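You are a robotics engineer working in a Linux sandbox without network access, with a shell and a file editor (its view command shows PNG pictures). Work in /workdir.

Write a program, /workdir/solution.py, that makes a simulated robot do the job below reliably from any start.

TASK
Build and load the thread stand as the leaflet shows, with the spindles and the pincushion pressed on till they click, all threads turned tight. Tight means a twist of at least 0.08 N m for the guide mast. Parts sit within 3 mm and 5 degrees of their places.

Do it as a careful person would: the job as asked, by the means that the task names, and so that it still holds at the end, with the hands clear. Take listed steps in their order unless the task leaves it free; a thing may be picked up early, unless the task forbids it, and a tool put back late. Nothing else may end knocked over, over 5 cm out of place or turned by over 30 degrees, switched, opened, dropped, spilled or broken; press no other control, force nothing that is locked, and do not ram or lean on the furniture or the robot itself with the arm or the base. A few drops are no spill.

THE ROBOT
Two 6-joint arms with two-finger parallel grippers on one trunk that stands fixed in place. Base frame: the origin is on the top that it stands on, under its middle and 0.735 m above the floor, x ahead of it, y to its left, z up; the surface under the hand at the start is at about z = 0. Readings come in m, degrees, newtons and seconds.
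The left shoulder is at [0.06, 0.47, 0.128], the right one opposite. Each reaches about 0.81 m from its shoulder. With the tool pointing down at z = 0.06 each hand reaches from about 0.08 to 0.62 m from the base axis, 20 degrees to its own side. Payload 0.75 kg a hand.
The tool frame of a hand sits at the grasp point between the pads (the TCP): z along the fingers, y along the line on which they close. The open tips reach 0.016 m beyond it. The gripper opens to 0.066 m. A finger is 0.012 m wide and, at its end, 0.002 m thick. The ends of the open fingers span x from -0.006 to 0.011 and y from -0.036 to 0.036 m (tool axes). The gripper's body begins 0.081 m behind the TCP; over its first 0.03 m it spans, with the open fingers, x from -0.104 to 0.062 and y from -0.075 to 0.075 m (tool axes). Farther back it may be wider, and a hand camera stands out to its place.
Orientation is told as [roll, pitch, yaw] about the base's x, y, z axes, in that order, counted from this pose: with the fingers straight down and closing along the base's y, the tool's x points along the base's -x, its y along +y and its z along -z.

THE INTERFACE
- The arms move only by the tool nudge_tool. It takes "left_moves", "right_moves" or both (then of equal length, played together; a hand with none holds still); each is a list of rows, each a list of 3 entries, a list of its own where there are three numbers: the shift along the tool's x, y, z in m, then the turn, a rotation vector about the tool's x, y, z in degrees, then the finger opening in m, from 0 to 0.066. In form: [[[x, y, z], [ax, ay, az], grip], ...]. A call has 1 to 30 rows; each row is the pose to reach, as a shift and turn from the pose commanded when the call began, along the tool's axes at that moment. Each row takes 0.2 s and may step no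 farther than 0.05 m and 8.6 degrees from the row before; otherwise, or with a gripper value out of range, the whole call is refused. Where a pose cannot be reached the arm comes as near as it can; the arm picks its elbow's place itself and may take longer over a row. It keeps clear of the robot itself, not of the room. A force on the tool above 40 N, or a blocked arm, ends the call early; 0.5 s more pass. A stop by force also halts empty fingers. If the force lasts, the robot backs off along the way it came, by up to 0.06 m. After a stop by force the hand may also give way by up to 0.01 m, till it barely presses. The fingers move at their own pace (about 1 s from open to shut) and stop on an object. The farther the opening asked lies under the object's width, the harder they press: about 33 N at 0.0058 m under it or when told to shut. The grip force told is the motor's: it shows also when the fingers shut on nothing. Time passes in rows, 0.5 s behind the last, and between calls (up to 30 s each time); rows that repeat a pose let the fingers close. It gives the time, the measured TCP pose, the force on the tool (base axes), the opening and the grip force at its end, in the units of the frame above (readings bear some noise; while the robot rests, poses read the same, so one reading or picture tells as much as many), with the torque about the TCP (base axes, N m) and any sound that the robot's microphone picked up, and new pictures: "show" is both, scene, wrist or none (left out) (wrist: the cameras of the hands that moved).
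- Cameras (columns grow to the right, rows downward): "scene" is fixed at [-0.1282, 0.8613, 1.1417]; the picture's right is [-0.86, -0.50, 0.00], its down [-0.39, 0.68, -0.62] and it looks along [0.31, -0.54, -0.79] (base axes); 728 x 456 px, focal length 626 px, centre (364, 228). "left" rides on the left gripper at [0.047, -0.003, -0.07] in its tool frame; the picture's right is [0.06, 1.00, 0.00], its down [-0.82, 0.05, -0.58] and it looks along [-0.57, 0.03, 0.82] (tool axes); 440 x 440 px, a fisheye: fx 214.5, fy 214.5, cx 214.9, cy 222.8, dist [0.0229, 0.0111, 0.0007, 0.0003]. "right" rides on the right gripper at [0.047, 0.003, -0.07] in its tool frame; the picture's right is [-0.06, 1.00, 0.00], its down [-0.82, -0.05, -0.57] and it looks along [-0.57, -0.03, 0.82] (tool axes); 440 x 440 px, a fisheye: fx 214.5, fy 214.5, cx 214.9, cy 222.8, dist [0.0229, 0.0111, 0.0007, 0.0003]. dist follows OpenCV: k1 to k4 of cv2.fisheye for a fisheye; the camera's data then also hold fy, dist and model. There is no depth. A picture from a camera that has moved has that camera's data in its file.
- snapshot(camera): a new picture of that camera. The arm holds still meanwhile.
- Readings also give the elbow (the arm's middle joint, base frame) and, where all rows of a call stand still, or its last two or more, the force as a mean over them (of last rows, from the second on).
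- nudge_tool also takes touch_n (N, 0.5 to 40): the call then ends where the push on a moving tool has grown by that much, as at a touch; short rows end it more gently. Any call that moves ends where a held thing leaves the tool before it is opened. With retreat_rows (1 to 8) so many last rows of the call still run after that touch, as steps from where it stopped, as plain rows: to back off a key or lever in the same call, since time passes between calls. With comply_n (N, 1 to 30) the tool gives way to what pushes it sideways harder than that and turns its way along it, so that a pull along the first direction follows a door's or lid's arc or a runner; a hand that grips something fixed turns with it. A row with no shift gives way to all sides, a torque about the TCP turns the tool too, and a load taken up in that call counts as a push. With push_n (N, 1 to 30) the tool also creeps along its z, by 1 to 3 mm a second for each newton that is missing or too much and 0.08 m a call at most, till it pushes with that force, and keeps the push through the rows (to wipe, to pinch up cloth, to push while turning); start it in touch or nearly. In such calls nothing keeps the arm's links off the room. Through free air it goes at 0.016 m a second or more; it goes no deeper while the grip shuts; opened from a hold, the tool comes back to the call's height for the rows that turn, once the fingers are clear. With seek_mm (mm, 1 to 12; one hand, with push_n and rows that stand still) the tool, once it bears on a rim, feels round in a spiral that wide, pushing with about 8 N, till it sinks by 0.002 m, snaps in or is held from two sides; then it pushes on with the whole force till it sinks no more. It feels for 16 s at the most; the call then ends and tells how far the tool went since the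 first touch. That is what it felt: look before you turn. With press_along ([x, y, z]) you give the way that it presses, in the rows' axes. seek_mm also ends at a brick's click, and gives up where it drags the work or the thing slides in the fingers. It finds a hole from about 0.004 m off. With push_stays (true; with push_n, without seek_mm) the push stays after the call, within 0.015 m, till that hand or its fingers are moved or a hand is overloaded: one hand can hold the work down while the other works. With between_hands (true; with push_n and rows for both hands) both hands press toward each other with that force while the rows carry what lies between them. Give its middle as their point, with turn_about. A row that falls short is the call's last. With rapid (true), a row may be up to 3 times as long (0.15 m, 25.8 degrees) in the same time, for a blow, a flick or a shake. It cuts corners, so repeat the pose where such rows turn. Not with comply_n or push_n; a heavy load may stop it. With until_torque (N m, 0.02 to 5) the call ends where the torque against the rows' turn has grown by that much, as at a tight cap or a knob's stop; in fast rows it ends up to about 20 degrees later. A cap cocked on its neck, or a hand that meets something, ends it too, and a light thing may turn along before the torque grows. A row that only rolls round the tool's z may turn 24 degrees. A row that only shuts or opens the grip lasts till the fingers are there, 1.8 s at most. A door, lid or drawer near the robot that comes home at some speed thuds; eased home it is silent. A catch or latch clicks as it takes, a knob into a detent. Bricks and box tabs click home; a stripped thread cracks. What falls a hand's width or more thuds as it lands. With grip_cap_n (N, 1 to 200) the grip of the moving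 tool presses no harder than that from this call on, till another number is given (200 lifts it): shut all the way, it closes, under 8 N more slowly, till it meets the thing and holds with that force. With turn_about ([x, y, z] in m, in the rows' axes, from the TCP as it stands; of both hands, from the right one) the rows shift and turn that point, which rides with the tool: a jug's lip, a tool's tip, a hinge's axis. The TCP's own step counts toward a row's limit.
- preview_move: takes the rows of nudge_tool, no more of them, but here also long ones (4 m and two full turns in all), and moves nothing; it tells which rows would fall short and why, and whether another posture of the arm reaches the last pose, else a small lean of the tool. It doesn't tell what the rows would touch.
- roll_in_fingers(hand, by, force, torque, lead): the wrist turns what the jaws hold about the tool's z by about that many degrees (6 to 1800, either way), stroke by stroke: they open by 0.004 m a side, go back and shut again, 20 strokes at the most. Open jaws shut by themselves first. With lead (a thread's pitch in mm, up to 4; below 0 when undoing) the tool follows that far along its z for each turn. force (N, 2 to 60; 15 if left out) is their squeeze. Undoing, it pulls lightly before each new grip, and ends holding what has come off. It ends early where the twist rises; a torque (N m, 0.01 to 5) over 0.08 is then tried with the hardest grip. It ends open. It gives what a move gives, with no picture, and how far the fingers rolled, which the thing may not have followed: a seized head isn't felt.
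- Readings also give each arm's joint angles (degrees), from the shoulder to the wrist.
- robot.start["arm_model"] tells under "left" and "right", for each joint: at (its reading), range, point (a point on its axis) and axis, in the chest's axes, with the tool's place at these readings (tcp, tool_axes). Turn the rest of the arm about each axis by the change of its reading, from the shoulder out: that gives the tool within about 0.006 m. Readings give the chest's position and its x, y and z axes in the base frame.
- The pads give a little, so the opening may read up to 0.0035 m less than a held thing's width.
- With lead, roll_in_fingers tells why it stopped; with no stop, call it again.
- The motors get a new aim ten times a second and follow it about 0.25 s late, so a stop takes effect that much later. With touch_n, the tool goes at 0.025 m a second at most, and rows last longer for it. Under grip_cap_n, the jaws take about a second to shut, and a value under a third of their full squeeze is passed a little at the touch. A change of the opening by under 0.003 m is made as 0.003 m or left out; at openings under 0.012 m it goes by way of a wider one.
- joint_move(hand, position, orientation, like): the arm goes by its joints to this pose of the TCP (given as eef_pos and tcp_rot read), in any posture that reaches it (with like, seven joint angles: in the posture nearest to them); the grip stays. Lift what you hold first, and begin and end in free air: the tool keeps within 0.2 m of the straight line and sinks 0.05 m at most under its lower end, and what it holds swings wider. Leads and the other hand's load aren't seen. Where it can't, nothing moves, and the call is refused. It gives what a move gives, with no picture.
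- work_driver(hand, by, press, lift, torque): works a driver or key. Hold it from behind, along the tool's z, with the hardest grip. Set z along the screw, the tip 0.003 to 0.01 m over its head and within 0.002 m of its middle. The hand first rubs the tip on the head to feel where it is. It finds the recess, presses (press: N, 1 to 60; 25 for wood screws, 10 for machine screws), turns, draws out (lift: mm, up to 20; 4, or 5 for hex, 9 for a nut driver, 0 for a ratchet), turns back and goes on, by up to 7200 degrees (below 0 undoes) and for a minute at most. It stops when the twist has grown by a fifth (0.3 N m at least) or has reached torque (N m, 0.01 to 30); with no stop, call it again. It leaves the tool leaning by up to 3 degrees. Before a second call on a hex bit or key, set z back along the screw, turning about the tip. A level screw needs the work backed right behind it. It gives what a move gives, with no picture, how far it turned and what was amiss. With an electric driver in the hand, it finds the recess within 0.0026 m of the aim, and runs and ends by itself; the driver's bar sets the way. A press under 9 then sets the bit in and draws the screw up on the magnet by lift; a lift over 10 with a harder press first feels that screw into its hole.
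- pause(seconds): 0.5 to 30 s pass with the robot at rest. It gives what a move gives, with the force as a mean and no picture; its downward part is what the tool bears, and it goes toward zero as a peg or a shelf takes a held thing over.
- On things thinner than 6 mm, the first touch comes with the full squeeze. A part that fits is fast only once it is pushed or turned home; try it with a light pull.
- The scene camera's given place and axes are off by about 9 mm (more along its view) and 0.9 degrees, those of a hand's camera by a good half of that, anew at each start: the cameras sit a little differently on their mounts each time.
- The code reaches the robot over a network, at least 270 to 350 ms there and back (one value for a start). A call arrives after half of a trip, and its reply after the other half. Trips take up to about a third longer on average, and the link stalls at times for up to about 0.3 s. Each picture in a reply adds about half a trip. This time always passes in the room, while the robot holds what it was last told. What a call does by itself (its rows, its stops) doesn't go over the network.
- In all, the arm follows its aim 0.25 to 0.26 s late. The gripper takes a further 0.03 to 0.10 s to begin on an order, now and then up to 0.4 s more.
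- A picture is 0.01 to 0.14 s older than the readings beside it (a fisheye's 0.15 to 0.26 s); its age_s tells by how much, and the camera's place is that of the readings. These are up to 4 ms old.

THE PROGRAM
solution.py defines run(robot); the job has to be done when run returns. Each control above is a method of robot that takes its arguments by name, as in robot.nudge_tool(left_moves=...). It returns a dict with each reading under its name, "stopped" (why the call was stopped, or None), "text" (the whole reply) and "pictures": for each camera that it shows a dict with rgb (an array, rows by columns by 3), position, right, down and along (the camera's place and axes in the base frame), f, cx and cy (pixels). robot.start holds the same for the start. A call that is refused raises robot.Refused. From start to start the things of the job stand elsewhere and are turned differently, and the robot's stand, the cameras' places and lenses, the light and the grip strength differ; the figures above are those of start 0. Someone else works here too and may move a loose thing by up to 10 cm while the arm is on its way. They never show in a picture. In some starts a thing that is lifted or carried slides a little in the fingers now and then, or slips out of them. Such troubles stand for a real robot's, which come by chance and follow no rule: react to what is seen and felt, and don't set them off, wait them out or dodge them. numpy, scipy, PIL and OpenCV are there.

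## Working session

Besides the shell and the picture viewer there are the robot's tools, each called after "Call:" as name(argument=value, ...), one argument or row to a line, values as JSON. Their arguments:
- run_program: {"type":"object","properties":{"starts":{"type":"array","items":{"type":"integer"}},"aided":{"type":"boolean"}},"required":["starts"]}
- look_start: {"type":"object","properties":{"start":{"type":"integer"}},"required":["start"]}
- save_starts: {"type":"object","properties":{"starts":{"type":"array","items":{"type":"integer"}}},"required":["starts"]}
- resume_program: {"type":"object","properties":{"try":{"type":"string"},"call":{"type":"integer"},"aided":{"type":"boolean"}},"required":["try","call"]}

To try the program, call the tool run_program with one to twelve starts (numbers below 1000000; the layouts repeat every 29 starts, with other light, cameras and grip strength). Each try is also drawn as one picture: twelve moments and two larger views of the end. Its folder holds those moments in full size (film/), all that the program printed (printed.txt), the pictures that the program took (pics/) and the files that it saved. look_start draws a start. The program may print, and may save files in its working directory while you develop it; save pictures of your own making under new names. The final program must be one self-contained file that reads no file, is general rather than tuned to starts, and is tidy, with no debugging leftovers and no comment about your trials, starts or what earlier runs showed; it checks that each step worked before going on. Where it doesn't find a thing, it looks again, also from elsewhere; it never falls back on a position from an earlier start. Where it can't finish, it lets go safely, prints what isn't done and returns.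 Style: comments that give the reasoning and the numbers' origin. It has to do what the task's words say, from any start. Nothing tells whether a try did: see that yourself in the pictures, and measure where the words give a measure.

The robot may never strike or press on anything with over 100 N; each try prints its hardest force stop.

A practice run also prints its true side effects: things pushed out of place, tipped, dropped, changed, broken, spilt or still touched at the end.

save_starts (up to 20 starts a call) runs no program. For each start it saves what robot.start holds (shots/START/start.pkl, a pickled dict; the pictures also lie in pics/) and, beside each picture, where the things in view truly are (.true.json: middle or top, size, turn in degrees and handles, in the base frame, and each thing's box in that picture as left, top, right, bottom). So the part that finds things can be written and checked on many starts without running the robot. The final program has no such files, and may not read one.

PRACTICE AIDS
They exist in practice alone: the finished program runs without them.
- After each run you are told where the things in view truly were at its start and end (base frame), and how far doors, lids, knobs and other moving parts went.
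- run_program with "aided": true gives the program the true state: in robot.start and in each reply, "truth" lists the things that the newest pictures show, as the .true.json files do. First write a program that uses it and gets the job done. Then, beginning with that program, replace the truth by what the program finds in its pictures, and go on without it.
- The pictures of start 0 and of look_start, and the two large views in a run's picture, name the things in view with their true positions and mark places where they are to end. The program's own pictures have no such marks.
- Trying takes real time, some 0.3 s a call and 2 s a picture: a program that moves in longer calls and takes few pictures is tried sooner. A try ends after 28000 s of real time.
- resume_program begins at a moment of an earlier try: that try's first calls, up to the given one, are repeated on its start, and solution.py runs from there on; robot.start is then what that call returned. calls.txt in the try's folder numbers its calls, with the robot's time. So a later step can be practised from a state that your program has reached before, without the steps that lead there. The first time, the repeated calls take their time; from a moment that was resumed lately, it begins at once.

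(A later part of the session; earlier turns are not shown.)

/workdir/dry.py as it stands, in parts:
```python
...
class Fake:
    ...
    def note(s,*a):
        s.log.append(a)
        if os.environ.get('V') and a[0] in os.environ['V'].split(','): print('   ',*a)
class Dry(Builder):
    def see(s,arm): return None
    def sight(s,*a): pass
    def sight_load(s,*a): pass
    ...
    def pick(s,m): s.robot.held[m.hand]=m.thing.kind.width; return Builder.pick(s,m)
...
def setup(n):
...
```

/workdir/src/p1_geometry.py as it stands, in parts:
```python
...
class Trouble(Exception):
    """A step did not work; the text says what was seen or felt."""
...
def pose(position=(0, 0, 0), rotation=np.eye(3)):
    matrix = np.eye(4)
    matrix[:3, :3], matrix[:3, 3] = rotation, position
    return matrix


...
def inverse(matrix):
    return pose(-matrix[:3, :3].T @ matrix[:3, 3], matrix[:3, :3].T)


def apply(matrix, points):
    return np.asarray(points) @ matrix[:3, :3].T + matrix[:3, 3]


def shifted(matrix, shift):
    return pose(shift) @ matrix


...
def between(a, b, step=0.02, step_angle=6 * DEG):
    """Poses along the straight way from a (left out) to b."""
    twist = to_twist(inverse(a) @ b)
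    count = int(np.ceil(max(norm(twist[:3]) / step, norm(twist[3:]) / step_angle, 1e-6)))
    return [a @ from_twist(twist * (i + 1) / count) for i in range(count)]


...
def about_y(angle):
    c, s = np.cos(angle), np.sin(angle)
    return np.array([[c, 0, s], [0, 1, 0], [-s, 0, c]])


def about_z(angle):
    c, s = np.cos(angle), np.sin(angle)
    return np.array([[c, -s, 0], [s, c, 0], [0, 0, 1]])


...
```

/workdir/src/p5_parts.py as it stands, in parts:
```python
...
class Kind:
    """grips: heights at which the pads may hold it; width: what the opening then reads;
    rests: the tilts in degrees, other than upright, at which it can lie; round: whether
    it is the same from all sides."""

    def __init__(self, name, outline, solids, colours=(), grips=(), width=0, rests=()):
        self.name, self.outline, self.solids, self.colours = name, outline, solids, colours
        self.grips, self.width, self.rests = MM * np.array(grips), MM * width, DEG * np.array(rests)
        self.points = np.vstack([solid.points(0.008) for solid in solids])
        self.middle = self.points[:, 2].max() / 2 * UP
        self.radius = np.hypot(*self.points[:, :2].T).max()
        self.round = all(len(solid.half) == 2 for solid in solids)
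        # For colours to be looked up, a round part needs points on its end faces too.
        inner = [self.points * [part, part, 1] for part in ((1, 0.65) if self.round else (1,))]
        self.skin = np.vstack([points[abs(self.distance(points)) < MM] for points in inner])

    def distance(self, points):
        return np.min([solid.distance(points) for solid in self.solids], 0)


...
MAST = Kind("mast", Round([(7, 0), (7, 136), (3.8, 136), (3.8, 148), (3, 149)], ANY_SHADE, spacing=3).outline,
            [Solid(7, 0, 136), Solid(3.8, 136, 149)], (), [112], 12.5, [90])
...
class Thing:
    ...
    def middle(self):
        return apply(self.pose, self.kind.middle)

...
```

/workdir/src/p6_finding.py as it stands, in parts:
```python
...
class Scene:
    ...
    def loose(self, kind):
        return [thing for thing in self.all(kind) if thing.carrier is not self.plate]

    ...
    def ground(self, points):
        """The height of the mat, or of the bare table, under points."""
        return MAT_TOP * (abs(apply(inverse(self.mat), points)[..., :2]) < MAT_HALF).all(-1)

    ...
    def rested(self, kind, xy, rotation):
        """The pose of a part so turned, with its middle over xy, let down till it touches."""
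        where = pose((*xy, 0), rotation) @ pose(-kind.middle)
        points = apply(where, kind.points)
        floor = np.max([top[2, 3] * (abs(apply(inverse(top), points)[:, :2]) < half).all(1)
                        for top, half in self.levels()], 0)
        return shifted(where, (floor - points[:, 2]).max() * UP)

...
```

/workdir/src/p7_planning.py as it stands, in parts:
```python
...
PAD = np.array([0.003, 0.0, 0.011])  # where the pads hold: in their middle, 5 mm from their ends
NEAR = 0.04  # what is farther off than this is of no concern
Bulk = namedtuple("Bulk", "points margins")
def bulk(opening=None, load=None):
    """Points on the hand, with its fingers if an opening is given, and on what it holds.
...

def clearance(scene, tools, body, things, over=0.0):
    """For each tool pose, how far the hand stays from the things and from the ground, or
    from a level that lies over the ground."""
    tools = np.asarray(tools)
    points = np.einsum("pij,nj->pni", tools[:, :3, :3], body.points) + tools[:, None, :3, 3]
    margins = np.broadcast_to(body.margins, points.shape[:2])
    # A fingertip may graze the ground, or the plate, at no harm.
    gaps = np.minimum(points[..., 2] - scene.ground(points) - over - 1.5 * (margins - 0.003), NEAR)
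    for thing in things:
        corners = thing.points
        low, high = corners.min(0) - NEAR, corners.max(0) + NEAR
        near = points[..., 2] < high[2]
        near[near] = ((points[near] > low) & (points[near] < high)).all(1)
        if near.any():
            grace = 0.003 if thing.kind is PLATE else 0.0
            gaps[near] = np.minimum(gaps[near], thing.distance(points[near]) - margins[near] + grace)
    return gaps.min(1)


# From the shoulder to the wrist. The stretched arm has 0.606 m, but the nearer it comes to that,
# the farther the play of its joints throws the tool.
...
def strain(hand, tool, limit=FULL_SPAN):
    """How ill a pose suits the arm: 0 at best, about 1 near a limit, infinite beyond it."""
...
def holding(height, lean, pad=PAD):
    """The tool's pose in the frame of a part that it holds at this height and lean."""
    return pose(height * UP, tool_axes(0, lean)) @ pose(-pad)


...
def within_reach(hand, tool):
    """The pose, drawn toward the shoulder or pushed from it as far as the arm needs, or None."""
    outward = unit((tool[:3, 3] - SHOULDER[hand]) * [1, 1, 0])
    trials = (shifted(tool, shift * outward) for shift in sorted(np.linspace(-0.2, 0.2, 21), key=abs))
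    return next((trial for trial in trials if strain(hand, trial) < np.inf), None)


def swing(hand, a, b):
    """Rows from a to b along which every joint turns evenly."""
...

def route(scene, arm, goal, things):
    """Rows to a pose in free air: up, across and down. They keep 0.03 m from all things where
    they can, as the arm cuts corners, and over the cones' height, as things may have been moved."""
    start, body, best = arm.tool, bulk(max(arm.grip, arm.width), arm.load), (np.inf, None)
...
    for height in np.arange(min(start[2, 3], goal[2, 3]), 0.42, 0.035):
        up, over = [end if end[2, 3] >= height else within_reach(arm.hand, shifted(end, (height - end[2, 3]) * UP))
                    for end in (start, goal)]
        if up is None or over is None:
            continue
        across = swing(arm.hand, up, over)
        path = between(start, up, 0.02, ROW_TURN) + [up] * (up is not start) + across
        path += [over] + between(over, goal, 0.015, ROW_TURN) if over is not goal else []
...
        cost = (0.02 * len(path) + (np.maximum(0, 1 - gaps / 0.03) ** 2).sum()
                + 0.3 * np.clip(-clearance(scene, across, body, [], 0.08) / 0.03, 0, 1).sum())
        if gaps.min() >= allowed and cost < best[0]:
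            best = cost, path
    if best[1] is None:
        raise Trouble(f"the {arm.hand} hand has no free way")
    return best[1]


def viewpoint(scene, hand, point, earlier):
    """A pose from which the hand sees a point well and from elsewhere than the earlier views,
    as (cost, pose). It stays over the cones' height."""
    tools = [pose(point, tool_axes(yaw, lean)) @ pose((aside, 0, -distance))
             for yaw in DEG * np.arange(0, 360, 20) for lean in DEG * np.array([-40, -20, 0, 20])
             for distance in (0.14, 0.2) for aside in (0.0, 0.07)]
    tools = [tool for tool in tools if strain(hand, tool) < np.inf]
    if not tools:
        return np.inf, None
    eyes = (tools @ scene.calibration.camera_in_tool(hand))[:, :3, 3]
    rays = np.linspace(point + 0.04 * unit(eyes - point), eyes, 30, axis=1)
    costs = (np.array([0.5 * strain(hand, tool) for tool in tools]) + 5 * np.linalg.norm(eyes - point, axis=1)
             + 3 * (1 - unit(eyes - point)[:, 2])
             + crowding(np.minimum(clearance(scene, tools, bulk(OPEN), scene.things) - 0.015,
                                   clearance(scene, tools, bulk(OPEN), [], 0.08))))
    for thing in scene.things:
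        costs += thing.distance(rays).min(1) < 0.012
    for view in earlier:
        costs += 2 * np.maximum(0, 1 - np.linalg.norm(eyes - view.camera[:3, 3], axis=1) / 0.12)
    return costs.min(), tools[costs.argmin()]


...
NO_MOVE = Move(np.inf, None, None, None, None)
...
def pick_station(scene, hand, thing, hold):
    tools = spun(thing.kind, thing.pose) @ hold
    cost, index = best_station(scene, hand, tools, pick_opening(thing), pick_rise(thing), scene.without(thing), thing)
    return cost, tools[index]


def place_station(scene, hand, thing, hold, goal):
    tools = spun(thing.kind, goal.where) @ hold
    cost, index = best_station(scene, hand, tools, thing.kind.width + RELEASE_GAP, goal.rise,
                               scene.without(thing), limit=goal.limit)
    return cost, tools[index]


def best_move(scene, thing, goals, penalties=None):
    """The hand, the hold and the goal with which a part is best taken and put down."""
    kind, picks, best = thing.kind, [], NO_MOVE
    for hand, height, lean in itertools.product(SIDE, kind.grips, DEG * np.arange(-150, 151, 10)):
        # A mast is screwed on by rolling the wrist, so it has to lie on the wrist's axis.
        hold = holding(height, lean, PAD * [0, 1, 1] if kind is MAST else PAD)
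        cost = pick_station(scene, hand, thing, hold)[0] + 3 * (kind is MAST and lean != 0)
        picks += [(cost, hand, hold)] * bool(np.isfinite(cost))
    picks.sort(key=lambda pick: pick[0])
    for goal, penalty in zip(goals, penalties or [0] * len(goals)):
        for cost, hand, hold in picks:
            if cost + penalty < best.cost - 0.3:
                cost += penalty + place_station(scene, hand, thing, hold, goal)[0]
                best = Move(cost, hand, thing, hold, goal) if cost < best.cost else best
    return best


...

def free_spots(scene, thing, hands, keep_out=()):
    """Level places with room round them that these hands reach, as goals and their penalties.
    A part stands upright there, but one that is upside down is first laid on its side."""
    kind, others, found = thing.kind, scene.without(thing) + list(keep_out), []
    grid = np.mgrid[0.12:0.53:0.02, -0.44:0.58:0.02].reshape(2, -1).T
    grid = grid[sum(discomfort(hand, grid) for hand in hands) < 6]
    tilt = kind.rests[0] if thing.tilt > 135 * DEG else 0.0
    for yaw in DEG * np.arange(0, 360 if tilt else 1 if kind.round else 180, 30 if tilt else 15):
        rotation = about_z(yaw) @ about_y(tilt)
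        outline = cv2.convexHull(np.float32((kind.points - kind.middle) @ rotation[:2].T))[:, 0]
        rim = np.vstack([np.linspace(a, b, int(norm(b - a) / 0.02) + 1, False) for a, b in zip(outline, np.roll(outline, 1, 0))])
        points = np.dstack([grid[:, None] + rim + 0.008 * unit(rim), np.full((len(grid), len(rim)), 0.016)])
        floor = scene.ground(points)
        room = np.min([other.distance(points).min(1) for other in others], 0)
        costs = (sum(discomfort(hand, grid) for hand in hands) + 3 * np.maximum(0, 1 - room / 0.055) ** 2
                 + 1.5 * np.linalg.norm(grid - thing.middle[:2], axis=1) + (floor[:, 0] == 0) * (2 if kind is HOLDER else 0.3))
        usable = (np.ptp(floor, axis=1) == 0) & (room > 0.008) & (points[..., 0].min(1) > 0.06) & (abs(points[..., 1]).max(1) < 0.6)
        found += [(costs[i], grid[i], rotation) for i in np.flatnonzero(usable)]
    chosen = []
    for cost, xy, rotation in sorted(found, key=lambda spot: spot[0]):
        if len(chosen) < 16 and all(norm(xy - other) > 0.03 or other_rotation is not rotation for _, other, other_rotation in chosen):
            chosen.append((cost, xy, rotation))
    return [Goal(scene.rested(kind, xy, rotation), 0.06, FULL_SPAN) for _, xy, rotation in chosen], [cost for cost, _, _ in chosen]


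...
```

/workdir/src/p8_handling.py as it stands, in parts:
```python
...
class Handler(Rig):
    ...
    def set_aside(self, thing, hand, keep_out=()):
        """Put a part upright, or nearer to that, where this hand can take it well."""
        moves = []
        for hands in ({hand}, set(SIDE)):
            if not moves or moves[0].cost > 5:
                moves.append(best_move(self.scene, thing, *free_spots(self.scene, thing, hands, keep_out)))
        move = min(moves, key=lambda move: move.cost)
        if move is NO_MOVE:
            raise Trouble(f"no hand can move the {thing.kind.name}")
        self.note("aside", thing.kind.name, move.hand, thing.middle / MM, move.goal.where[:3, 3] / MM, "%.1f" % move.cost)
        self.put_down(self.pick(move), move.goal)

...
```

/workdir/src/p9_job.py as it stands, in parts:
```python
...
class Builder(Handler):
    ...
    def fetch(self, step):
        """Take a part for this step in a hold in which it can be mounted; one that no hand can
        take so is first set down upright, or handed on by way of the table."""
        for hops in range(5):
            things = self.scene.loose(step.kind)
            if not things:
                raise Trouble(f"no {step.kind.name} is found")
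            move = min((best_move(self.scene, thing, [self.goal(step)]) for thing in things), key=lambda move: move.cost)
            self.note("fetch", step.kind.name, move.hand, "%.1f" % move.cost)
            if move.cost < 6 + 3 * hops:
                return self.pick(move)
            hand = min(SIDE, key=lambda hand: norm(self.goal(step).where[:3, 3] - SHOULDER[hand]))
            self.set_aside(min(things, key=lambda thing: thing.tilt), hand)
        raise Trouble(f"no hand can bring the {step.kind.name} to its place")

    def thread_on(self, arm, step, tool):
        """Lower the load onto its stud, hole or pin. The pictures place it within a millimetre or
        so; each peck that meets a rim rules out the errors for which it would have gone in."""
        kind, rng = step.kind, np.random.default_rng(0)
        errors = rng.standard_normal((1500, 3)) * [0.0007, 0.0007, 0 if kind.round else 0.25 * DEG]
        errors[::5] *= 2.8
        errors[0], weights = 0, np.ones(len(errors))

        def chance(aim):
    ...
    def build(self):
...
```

```bash
cd /workdir && python3 - <<'E'
s=open('src/p7_planning.py').read()
a=s.index('def clearance('); b=s.index('# From the shoulder to the wrist')
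s=s[:a]+'''def placed(tools, body):
    """The points of a bulk at each of these tool poses."""
    tools = np.asarray(tools)
    return body.points @ tools[:, :3, :3].transpose(0, 2, 1) + tools[:, None, :3, 3]


def lowest(tools, body):
    return placed(tools, body)[..., 2].min(1)


def clearance(scene, tools, body, things):
    """For each tool pose, how far the hand stays from the things and from the ground."""
    points = placed(tools, body)
    margins = np.broadcast_to(body.margins, points.shape[:2])
    # A fingertip may all but graze the ground or the plate, so a gap to them counts fourfold.
    level_margins = 2.2 * (margins - 0.002)
    gaps = np.minimum(4 * (points[..., 2] - scene.ground(points) - level_margins), NEAR)
    for thing in things:
        corners = thing.points
        low, high = corners.min(0) - NEAR, corners.max(0) + NEAR
        near = points[..., 2] < high[2]
        near[near] = ((points[near] > low) & (points[near] < high)).all(1)
        local = apply(inverse(thing.pose), points[near])
        for solid in thing.kind.solids if len(local) else ():
            distance = solid.distance(local)
            gap = 4 * (distance - level_margins[near]) if solid is PLATE.solids[0] else distance - margins[near]
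            gaps[near] = np.minimum(gaps[near], gap)
    return gaps.min(1)


'''+s[b:]
s=s.replace("np.clip(-clearance(scene, across, body, [], 0.08) / 0.03, 0, 1)","np.clip((LOOSE_TOP - lowest(across, body)) / 0.03, 0, 1)")
s=s.replace("clearance(scene, tools, bulk(OPEN), [], 0.08))))","lowest(tools, bulk(OPEN)) - LOOSE_TOP)))")
s=s.replace('NEAR = 0.04  # what','LOOSE_TOP = 0.095  # over the tallest loose part, a cone on the mat\nNEAR = 0.04  # what')
open('src/p7_planning.py','w').write(s)
E
(timeout 575 python3 dry.py 0 1 2 3 5 6 7 8 9 10 11 12 13 14 > /tmp/d1.txt 2>&1 &) ; timeout 570 python3 dry.py 15 16 17 18 19 20 21 22 23 24 25 26 27 28 > /tmp/d2.txt 2>&1; cat /tmp/d1.txt /tmp/d2.txt | sed 's/calls.*rows [0-9]* //' | cut -c1-300
```

```text
0 ok 31s |  [276. 128.] 90 ['cone', 'cone'] 0.0; aside cohol1.0 cohol0.8 pir3.1 bebor1.0 pibor1.1 | cost l0.4 l0.2 l0.1 l0.1 l0.0 l0.0 l0.3 l0.2 l0.5 r2.6 r3.1 l4.0 l5.1 l1.1 l3.5 l0.6
1 ok 29s |  [300.  96.] 75 ['guid', 'pinc'] 0.1; aside gubal1.4 pir0.9 picor4.8 pibor1.1 | cost l0.7 l0.1 l0.4 l0.3 l0.0 l0.0 l0.5 l0.2 l0.8 r1.3 r1.5 l0.6 r2.1 r5.6 l3.2 l0.5
2 ok 34s |  [312. 160.] 105 ['guid'] 0.0; aside gubal1.6 blcor1.2 picor1.3 blbor0.7 bebor1.0 pibor0.8 | cost l0.5 l1.7 l5.3 l0.1 l0.0 l0.3 l0.4 l0.9 l1.2 r6.8 l0.1 r5.8 l0.4 l6.1 l0.7 l0.7 l2.1 l0.5
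pink cone: the right hand has no free way
3 FAIL at 11 23s |  [288. 176.] -90 ['cone', 'guid'] 0.0; aside cohol0.4 gubal1.5 becor1.5 | cost l0.0 l0.7 r0.5 l0.0 l0.0 l0.3 l0.3 l0.2 l0.5 l1.1 r6.0 l0.4 r2.0
pincushion: the left hand has no free way
5 FAIL at 2 9s |  [324. 160.] 105 ['cone'] 0.0; aside cohol0.4 | cost l0.6 l0.2 l3.4
pincushion: no hand can move the pincushion
6 FAIL at 2 10s |  [324. 144.] 90 ['guid'] 0.0; aside gubal1.4 | cost l0.5 l0.2
beige bobbin: the right hand has no free way
7 FAIL at 13 27s |  [264. 160.] -90 ['cone', 'guid'] 0.0; aside cohol0.3 gubal1.5 blcor1.4 blbor0.9 | cost l0.0 l1.2 r0.6 l0.0 l0.0 l0.1 l0.2 l0.2 l0.4 l0.3 r4.4 r1.7 l0.6 r5.1
beige bobbin: the right hand has no free way
8 FAIL at 13 27s |  [264. 160.] -90 ['cone', 'cone', 'guid'] 0.0; aside cohol0.7 cohol1.3 gubal1.5 blcor1.4 blbor0.9 | cost l0.0 l2.1 r0.4 l0.1 l0.1 l0.1 l0.3 l0.3 l0.5 l0.3 r4.0 r1.7 l0.6 r5.1
beige bobbin: the right hand has no free way
9 FAIL at 13 21s |  [264. 160.] -90 ['cone', 'guid'] 0.0; aside cohol0.5 gubal0.9 blcor1.5 blbor1.0 | cost l0.0 l2.1 r0.4 l0.1 l0.1 l0.1 l0.3 l0.3 l0.5 l0.3 r4.0 r1.7 l0.6 r5.1
beige bobbin: the right hand has no free way
10 FAIL at 13 20s |  [264. 160.] -90 ['cone', 'guid'] 0.0; aside cohol1.2 gubal1.5 blcor2.3 blbor1.0 | cost l0.0 l0.7 r0.4 l0.0 l0.0 l0.3 l0.2 l0.3 l0.4 l0.3 r4.4 l1.2 l0.6 r5.1
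pincushion: no hand can move the pincushion
11 FAIL at 2 8s |  [300. 176.] -60 ['cone', 'guid'] 0.1; aside cohol0.8 gubal1.2 | cost l0.1 l0.8
12 ok 28s |  [288. 176.] -105 ['cone', 'guid'] 0.0; aside cohol0.9 gubal1.1 blcor1.4 becor1.1 blbor0.8 bebor0.9 pibor0.9 | cost l0.0 l0.5 r0.7 l0.1 l0.0 l0.3 l0.3 l0.2 l0.4 l0.2 l0.1 r2.3 l0.6 r7.8 l0.6 l2.5 l0.6
pink cone: the right hand has no free way
13 FAIL at 11 18s |  [288. 176.] -90 ['cone', 'guid'] 0.0; aside cohol0.2 gubal1.6 blcor1.3 | cost l0.0 l0.6 r0.5 l0.0 l0.0 l0.3 l0.3 l0.2 l0.8 l0.2 l1.4 r1.9
beige bobbin: the right hand has no free way
14 FAIL at 13 25s |  [264. 160.] -90 ['cone', 'cone', 'guid'] 0.0; aside cohol0.3 cohol1.3 gubal0.9 blbor0.7 | cost l0.0 l0.7 r0.4 l0.0 l0.0 l0.3 l0.2 l0.2 l0.4 l4.7 r4.4 r1.4 l6.2 l0.6 r5.1
15 ok 27s |  [276. 176.] -90 [] 0.0; aside blcor1.5 blbor1.0 pibor0.8 | cost l0.0 l0.5 r0.5 l0.0 l0.0 l0.3 l0.3 l0.3 l0.4 l0.5 l1.9 r2.1 l0.6 l4.4 l8.4 l2.3 l0.5
16 ok 21s |  [300. 144.] -30 [] 0.0; aside  | cost l0.1 l0.8 l0.8 l0.0 l0.0 l0.2 l0.2 l0.2 l0.4 r2.8 r2.4 r1.7 r3.4 r2.8 r2.2 l0.8
17 ok 33s |  [324. 112.] -135 [] 1.6;  [300. 176.] -105 ['guid'] 0.0; aside gubal1.8 blcor1.1 becor1.2 pibor0.9 | cost l0.0 l0.6 r0.7 l0.1 l0.0 l0.3 l0.3 l0.2 l0.4 l0.2 l0.1 r2.3 l5.1 l2.4 l2.5 l0.6
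pincushion: no hand can move the pincushion
18 FAIL at 2 9s |  [288. 176.] -90 ['guid'] 0.0; aside gubal1.8 | cost l0.0 l0.7
19 ok 33s |  [288. 160.] -105 ['cone', 'guid'] 0.0; aside cohol0.3 gubal1.6 blcor1.1 bebor1.1 pibor1.0 | cost l0.0 l0.8 r0.5 l0.1 l0.0 l0.3 l0.3 l0.2 l0.6 l0.2 l4.3 r2.1 l4.6 r6.6 l0.6 l2.5 l0.6
beige bobbin: the right hand has no free way
20 FAIL at 13 25s |  [264. 160.] -90 ['guid'] 0.0; aside gubal1.8 blcor1.2 | cost l0.0 l0.7 r0.4 l0.0 l0.0 l0.3 l0.3 l0.2 l0.4 l0.3 l2.1 r1.7 l4.7 r5.1
21 ok 32s |  [288. 176.] -90 ['cone', 'guid'] 0.0; aside cohol1.5 gubal1.2 blbor1.0 bebor0.9 pibor0.7 | cost l0.0 l0.7 r0.5 l0.0 l0.0 l0.3 l0.3 l0.3 l0.4 l1.9 r6.0 r1.4 l0.6 r6.0 l0.6 l6.7 l2.3 l0.5
beige bobbin: the right hand has no free way
22 FAIL at 13 18s |  [264. 160.] -90 [] 0.0; aside blbor0.8 | cost l0.0 l0.7 r0.4 l0.0 l0.0 l0.3 l0.2 l0.7 l1.6 l2.4 r4.4 r1.6 l6.1 l0.6 r5.1
pink cone: the left hand has no free way
23 FAIL at 11 15s |  [276. 128.] 90 ['guid'] 0.0; aside gubal1.5 | cost l0.4 l0.2 l3.4 l0.1 l0.0 l0.0 l0.3 l0.2 l0.7 r2.6 r3.4 l4.1
24 ok 24s |  [288. 176.] -90 ['guid'] 0.0; aside gubal1.6 blcor1.3 becor0.9 blbor0.9 pibor1.0 | cost l0.0 l0.7 r0.6 l0.0 l0.0 l0.3 l0.3 l0.3 l0.8 l0.2 r6.0 l0.1 r2.1 l0.6 l5.6 l2.4 l0.5
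beige bobbin: the right hand has no free way
25 FAIL at 13 20s |  [264. 160.] -90 ['guid'] 0.0; aside gubal1.7 blcor1.7 blbor0.9 | cost l0.0 l0.7 r0.4 l0.0 l0.0 l0.3 l0.2 l0.2 l0.4 l0.3 r4.4 r1.7 l0.6 r5.1
pincushion: the right hand has no free way
26 FAIL at 2 7s |  [312. 144.] -15 ['guid'] 0.2; aside gubal1.4 pir4.7 | cost l0.0 l0.5
27 ok 23s |  [264. 144.] -90 ['cone'] 0.3; aside cohol0.9 blbor0.9 pibor1.0 | cost l0.0 l1.0 r0.2 l0.0 l0.0 l0.3 l0.2 l0.2 l0.4 r6.0 l0.4 r1.1 r7.6 l0.6 l4.5 l2.3 l0.7
28 ok 22s |  [288. 176.] -90 [] 0.0; aside blcor1.3 becor1.8 pibor0.8 | cost l0.0 l0.6 r0.5 l0.0 l0.0 l0.3 l0.3 l0.3 l0.4 l0.2 l6.1 l0.1 r2.1 l5.1 r6.0 l2.4 l0.9
```

```bash
cd /workdir && python3 - <<'E'
s=open('src/p7_planning.py').read()
a=s.index('def route('); b=s.index('def viewpoint(')
s=s[:a]+'''def route(scene, arm, goal, things):
    """Rows to a pose in free air: up, across and down. They keep 0.03 m from all things where
    they can, as the arm cuts corners, and over the cones' height, as things may have been moved."""
    start, body = arm.tool, bulk(max(arm.grip, arm.width), arm.load)
    allowed = min(0.005, clearance(scene, [start, goal], body, things).min() - 0.002)

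    def cost_of(path):
        gaps = clearance(scene, path, body, things)
        return 0.02 * len(path) + (np.maximum(0, 1 - gaps / 0.03) ** 2).sum() if gaps.min() >= allowed else np.inf

    def way_out(end, height, shifts):
        """The best straight way from an end of the route up to a height: (cost, its upper end)."""
        if end[2, 3] >= height and len(shifts) == 1:
            return 0.0, end
        tops = [within_reach(arm.hand, shifted(end, [*shift, max(0, height - end[2, 3])])) for shift in shifts]
        return min(((cost_of(between(end, top, 0.02)), top) for top in tops if top is not None),
                   key=lambda option: option[0], default=(np.inf, None))

    best = (np.inf, None)
    slanted = [0.08 * about_z(angle)[:2, 0] for angle in DEG * np.arange(0, 360, 45)]
    for shifts in ([(0, 0)], slanted):
        for height in np.arange(min(start[2, 3], goal[2, 3]), 0.42, 0.035) if best[0] > 5 else ():
            (rising, up), (sinking, over) = way_out(start, height, shifts), way_out(goal, height, shifts)
            if rising + sinking < best[0]:
                across = swing(arm.hand, up, over)
                cost = rising + sinking + cost_of(across) + 0.3 * np.clip((LOOSE_TOP - lowest(across, body)) / 0.03, 0, 1).sum()
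                if cost < best[0]:
                    best = cost, (between(start, up, 0.02, ROW_TURN) + [up] if up is not start else []) + across + (
                        [over] + between(over, goal, 0.015, ROW_TURN) if over is not goal else [])
    if best[1] is None:
        raise Trouble(f"the {arm.hand} hand has no free way")
    return best[1]


'''+s[b:]
s=s.replace("tilt = kind.rests[0] if thing.tilt > 135 * DEG else 0.0","tilt = kind.rests[0] + 17 * DEG if thing.tilt > 135 * DEG else 0.0  # from there it sinks onto its side")
a=s.index('def best_move('); b=s.index('    picks.sort(')
s=s[:a]+'''def holds_of(kind, leans):
    # A mast is screwed on by rolling the wrist, so it has to lie on the wrist's axis.
    return [(3.0 * (kind is MAST and lean != 0), holding(kind.grip, lean * DEG, PAD * [0, 1, 1] if kind is MAST else PAD))
            for lean in leans]


def best_move(scene, thing, goals, penalties=None):
    """The hand, the hold and the goal with which a part is best taken and put down."""
    picks, best = [], NO_MOVE
    leans = range(-50, 51, 10) if thing.tilt < 50 * DEG else range(-150, 151, 5)
    for hand, (cost, hold) in itertools.product(SIDE, holds_of(thing.kind, leans)):
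        cost += pick_station(scene, hand, thing, hold)[0]
        picks += [(cost, hand, hold)] * bool(np.isfinite(cost))
'''+s[b:]
open('src/p7_planning.py','w').write(s)
s=open('src/p5_parts.py').read()
s=s.replace('grips=(), width','grip=0, width').replace('self.grips, self.width, self.rests = MM * np.array(grips),','self.grip, self.width, self.rests = MM * grip,').replace('grips: heights at which the pads may hold it','grip: the height at which the pads hold it')
for a in ('112','68','18','17','48','8','6.5'): s=s.replace(', [%s], '%a,', %s, '%a)
open('src/p5_parts.py','w').write(s)
s=open('src/p9_job.py').read()
a=s.index('        for hops in range(5):'); b=s.index('    def thread_on')
s=s[:a]+'''        for hops in range(5):
            things, goal = self.scene.loose(step.kind), self.goal(step)
            if not things:
                raise Trouble(f"no {step.kind.name} is found")
            move = min((best_move(self.scene, thing, [goal]) for thing in things), key=lambda move: move.cost)
            ideal, hand = min((cost + place_station(self.scene, hand, things[0], hold, goal)[0], hand)
                              for hand in SIDE for cost, hold in holds_of(step.kind, range(-40, 41, 10)))
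            self.note("fetch", step.kind.name, move.hand, "%.1f/%.1f" % (move.cost, ideal))
            if move.cost < ideal + 3 + 3 * hops:
                return self.pick(move)
            if not np.isfinite(ideal):
                break
            self.set_aside(min(things, key=lambda thing: thing.tilt), hand)
        raise Trouble(f"no hand can bring the {step.kind.name} to its place")

'''+s[b:]
open('src/p9_job.py','w').write(s)
E
cat > dryall.sh <<'E'
cd /workdir; A=(); B=(); i=0; for n in "$@"; do if ((i++%2)); then A+=($n); else B+=($n); fi; done
timeout 570 python3 dry.py ${A[@]} > /tmp/d1.txt 2>&1 & timeout 570 python3 dry.py ${B[@]} > /tmp/d2.txt 2>&1; wait
cat /tmp/d1.txt /tmp/d2.txt | sed 's/calls.*rows [0-9]* //; s/[lr][0-2]\.[0-9]\/[0-9.]* \?/./g' | cut -c1-260
E
bash dryall.sh 0 3 5 6 7 8 11 13 14 18 23 26 2 22
```

```text
3 ok 40s |  [288. 176.] -90 ['cone', 'guid'] 0.0; aside cohol0.4 gubal1.5 becor1.5 blbor0.7 bebor1.0 pibor0.9 | cost ............l6.7/0.3 .r5.9/0.3 ...
pincushion: no hand can move the pincushion
6 FAIL at 2 15s |  [324. 144.] 90 ['guid'] 0.0; aside gubal1.4 pir2.4 | cost ..
8 ok 40s |  [264. 160.] -90 ['cone', 'cone', 'guid'] 0.0; aside cohol0.7 cohol1.3 gubal1.5 blcor1.4 becor1.5 blbor0.9 bebor1.0 pibor1.6 | cost ..........r4.0/0.0 ...r5.1/0.3 ...
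pink cone: the right hand has no free way
13 FAIL at 11 24s |  [288. 176.] -90 ['cone', 'guid'] 0.0; aside cohol0.2 gubal1.6 blcor1.3 | cost ............
18 ok 49s |  [288. 176.] -90 ['guid'] 0.0; aside gubal1.8 pir2.5 blcor1.2 becor1.2 blbor0.9 bebor0.7 pibor0.8 | cost ..l4.6/0.0 ..........r6.1/0.3 ...
26 ok 36s |  [312. 144.] -15 ['guid'] 0.2; aside gubal1.4 pir2.4 | cost ..l3.7/0.3 ..........r3.0/0.3 r3.9/1.4 .
22 ok 29s |  [264. 160.] -90 [] 0.0; aside becor1.0 blbor0.8 bebor0.8 pibor1.0 | cost ..........r4.4/0.0 ..l6.1/0.3 .r5.1/0.3 ...
0 ok 51s |  [276. 128.] 90 ['cone', 'cone'] 0.0; aside cohol1.0 cohol0.8 pir3.0 becor1.8 picor1.6 blbor0.9 bebor1.0 pibor1.1 | cost ..........r3.1/0.0 .l4.0/0.0 .l5.1/0.4 ..l3.5/1.2 .
5 ok 45s |  [324. 160.] 105 ['cone'] 0.0; aside cohol0.4 pir0.6 blcor1.2 becor0.9 picor1.3 blbor0.6 bebor0.9 pibor0.8 | cost ..l3.4/0.0 ........l4.8/0.0 ..l6.2/0.4 ....
7 ok 39s |  [264. 160.] -90 ['cone', 'guid'] 0.0; aside cohol0.3 gubal1.5 blcor1.4 becor1.4 blbor0.9 bebor0.8 pibor1.0 | cost ..........r4.4/0.0 ...r5.1/0.3 ...
pincushion: no hand can move the pincushion
11 FAIL at 2 17s |  [300. 176.] -60 ['cone', 'guid'] 0.1; aside cohol0.8 gubal1.2 pir2.4 | cost ..
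14 ok 47s |  [264. 160.] -90 ['cone', 'cone', 'guid'] 0.0; aside cohol0.3 cohol1.3 gubal0.9 blcor1.1 becor1.7 blbor0.7 bebor0.9 pibor0.9 | cost .........l4.7/0.0 .r4.4/0.0 ..l6.2/0.3 .r5.1/0.3 ...
23 ok 39s |  [276. 128.] 90 ['guid'] 0.0; aside gubal1.5 pir3.2 becor3.6 picor3.3 blbor2.1 bebor2.2 pibor2.0 | cost ..l3.4/0.0 ........r3.4/0.0 .l4.1/0.0 .r5.2/0.4 ..l6.7/1.2 l4.0/1.2 .
2 ok 33s |  [312. 160.] 105 ['guid'] 0.0; aside gubal1.6 pir0.7 blcor1.2 becor1.2 picor1.3 blbor0.7 bebor1.0 pibor0.8 | cost ..l5.3/0.0 ..........l6.1/0.4 ....
```

```bash
cd /workdir && python3 - <<'E'
s=open('src/p7_planning.py').read()
s=s.replace('def free_spots(scene, thing, hands, keep_out=()):','def free_spots(scene, thing, tilt, hands, keep_out):')
s=s.replace('''    """Level places with room round them that these hands reach, as goals and their penalties.
    A part stands upright there, but one that is upside down is first laid on its side."""''','''    """Level places with room round them that these hands reach, as goals and their penalties."""''')
s=s.replace("    tilt = kind.rests[0] + 17 * DEG if thing.tilt > 135 * DEG else 0.0  # from there it sinks onto its side\n","")
open('src/p7_planning.py','w').write(s)
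s=open('src/p8_handling.py').read()
a=s.index('        moves = []\n        for hands in'); b=s.index('        if move is NO_MOVE:')
s=s[:a]+'''        # One that is upside down is first let go a little short of lying on its side.
        move = NO_MOVE
        for tilt in [0.0] * (thing.tilt < 135 * DEG) + [rest + 17 * DEG for rest in thing.kind.rests[:1] if thing.tilt > 50 * DEG]:
            for hands in ({hand}, set(SIDE)) if move is NO_MOVE else ():
                if move.cost > 5:
                    spots = free_spots(self.scene, thing, tilt, hands, keep_out)
                    move = min(move, best_move(self.scene, thing, *spots), key=lambda move: move.cost)
'''+s[b:]
open('src/p8_handling.py','w').write(s)
s=open('dry.py').read()
s=s.replace("    def sight(s,*a): pass","""    def sight(s,arm,t,v):
        if 90*DEG<t.tilt<120*DEG: t.pose=s.scene.rested(t.kind,t.middle[:2],about_z(np.arctan2(*t.pose[1::-1,2]))@about_y(t.kind.rests[0]))""")
open('dry.py','w').write(s)
E
cat > t32.py <<'E'
from dry import *
import dev
r0=dev.route
def r(scene,arm,goal,things):
    try: return r0(scene,arm,goal,things)
    except Trouble:
        body=bulk(max(arm.grip,arm.width),arm.load)
        print(arm.tool,goal,strain(arm.hand,goal),[(t.kind.name,clearance(scene,[arm.tool,goal],body,[t])/MM) for t in things if clearance(scene,[arm.tool,goal],body,[t]).min()<.035])
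        for h in(.03,.06,.1): w=within_reach(arm.hand,shifted(goal,h*UP)); print(w[:3,3],clearance(scene,[w],body,things))
        raise
dev.route=r
setup(int(sys.argv[1])).build()
E
python3 t32.py 13 2>&1 | grep -v "^  File\|^    " | head -30 & bash dryall.sh 6 11
```

```text
[[-0.75  0.19 -0.63  0.41]
 [ 0.15  0.98  0.12 -0.33]
 [ 0.64  0.   -0.77  0.14]
 [ 0.    0.    0.    1.  ]] [[ 0.59  0.64  0.49  0.28]
 [ 0.49 -0.77  0.41  0.1 ]
 [ 0.64  0.   -0.77  0.19]
 [ 0.    0.    0.    1.  ]] 0.8356317193362852 [('mast', array([40.  , 28.03]))]
[0.28 0.1  0.22] [0.03]
[0.28 0.1  0.25] [0.04]
[0.27 0.08 0.29] [0.04]
pink cone: the right hand has no free way
Traceback (most recent call last):
RuntimeError: trouble
11 ok 63s |  [300. 176.] -60 ['cone', 'guid'] 0.1; aside cohol0.8 gubal1.2 pir2.4 pil0.7 blcor1.3 becor0.9 blbor0.5 bebor0.6 pibor0.8 | cost ..........r3.8/0.0 ..l6.1/0.3 .r4.6/0.3 .r5.6/1.4 ..
6 ok 61s |  [324. 144.] 90 ['guid'] 0.0; aside gubal1.4 pir2.4 pil0.7 blcor1.3 becor2.1 picor1.9 blbor1.0 bebor0.8 pibor0.9 | cost .........r3.1/0.1 .l3.5/0.0 ..r7.1/0.7 .l6.3/0.3 ...
```

```bash
cd /workdir && wc -l src/*.py dev.py dry.py
```

```text
   153 src/p1_geometry.py
   233 src/p2_edges.py
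    52 src/p2b_shapes.py
   148 src/p3_calibration.py
   138 src/p4_motion.py
   124 src/p5_parts.py
   262 src/p6_finding.py
   368 src/p7_planning.py
   300 src/p8_handling.py
   261 src/p9_job.py
    78 dev.py
    60 dry.py
  2177 total
```

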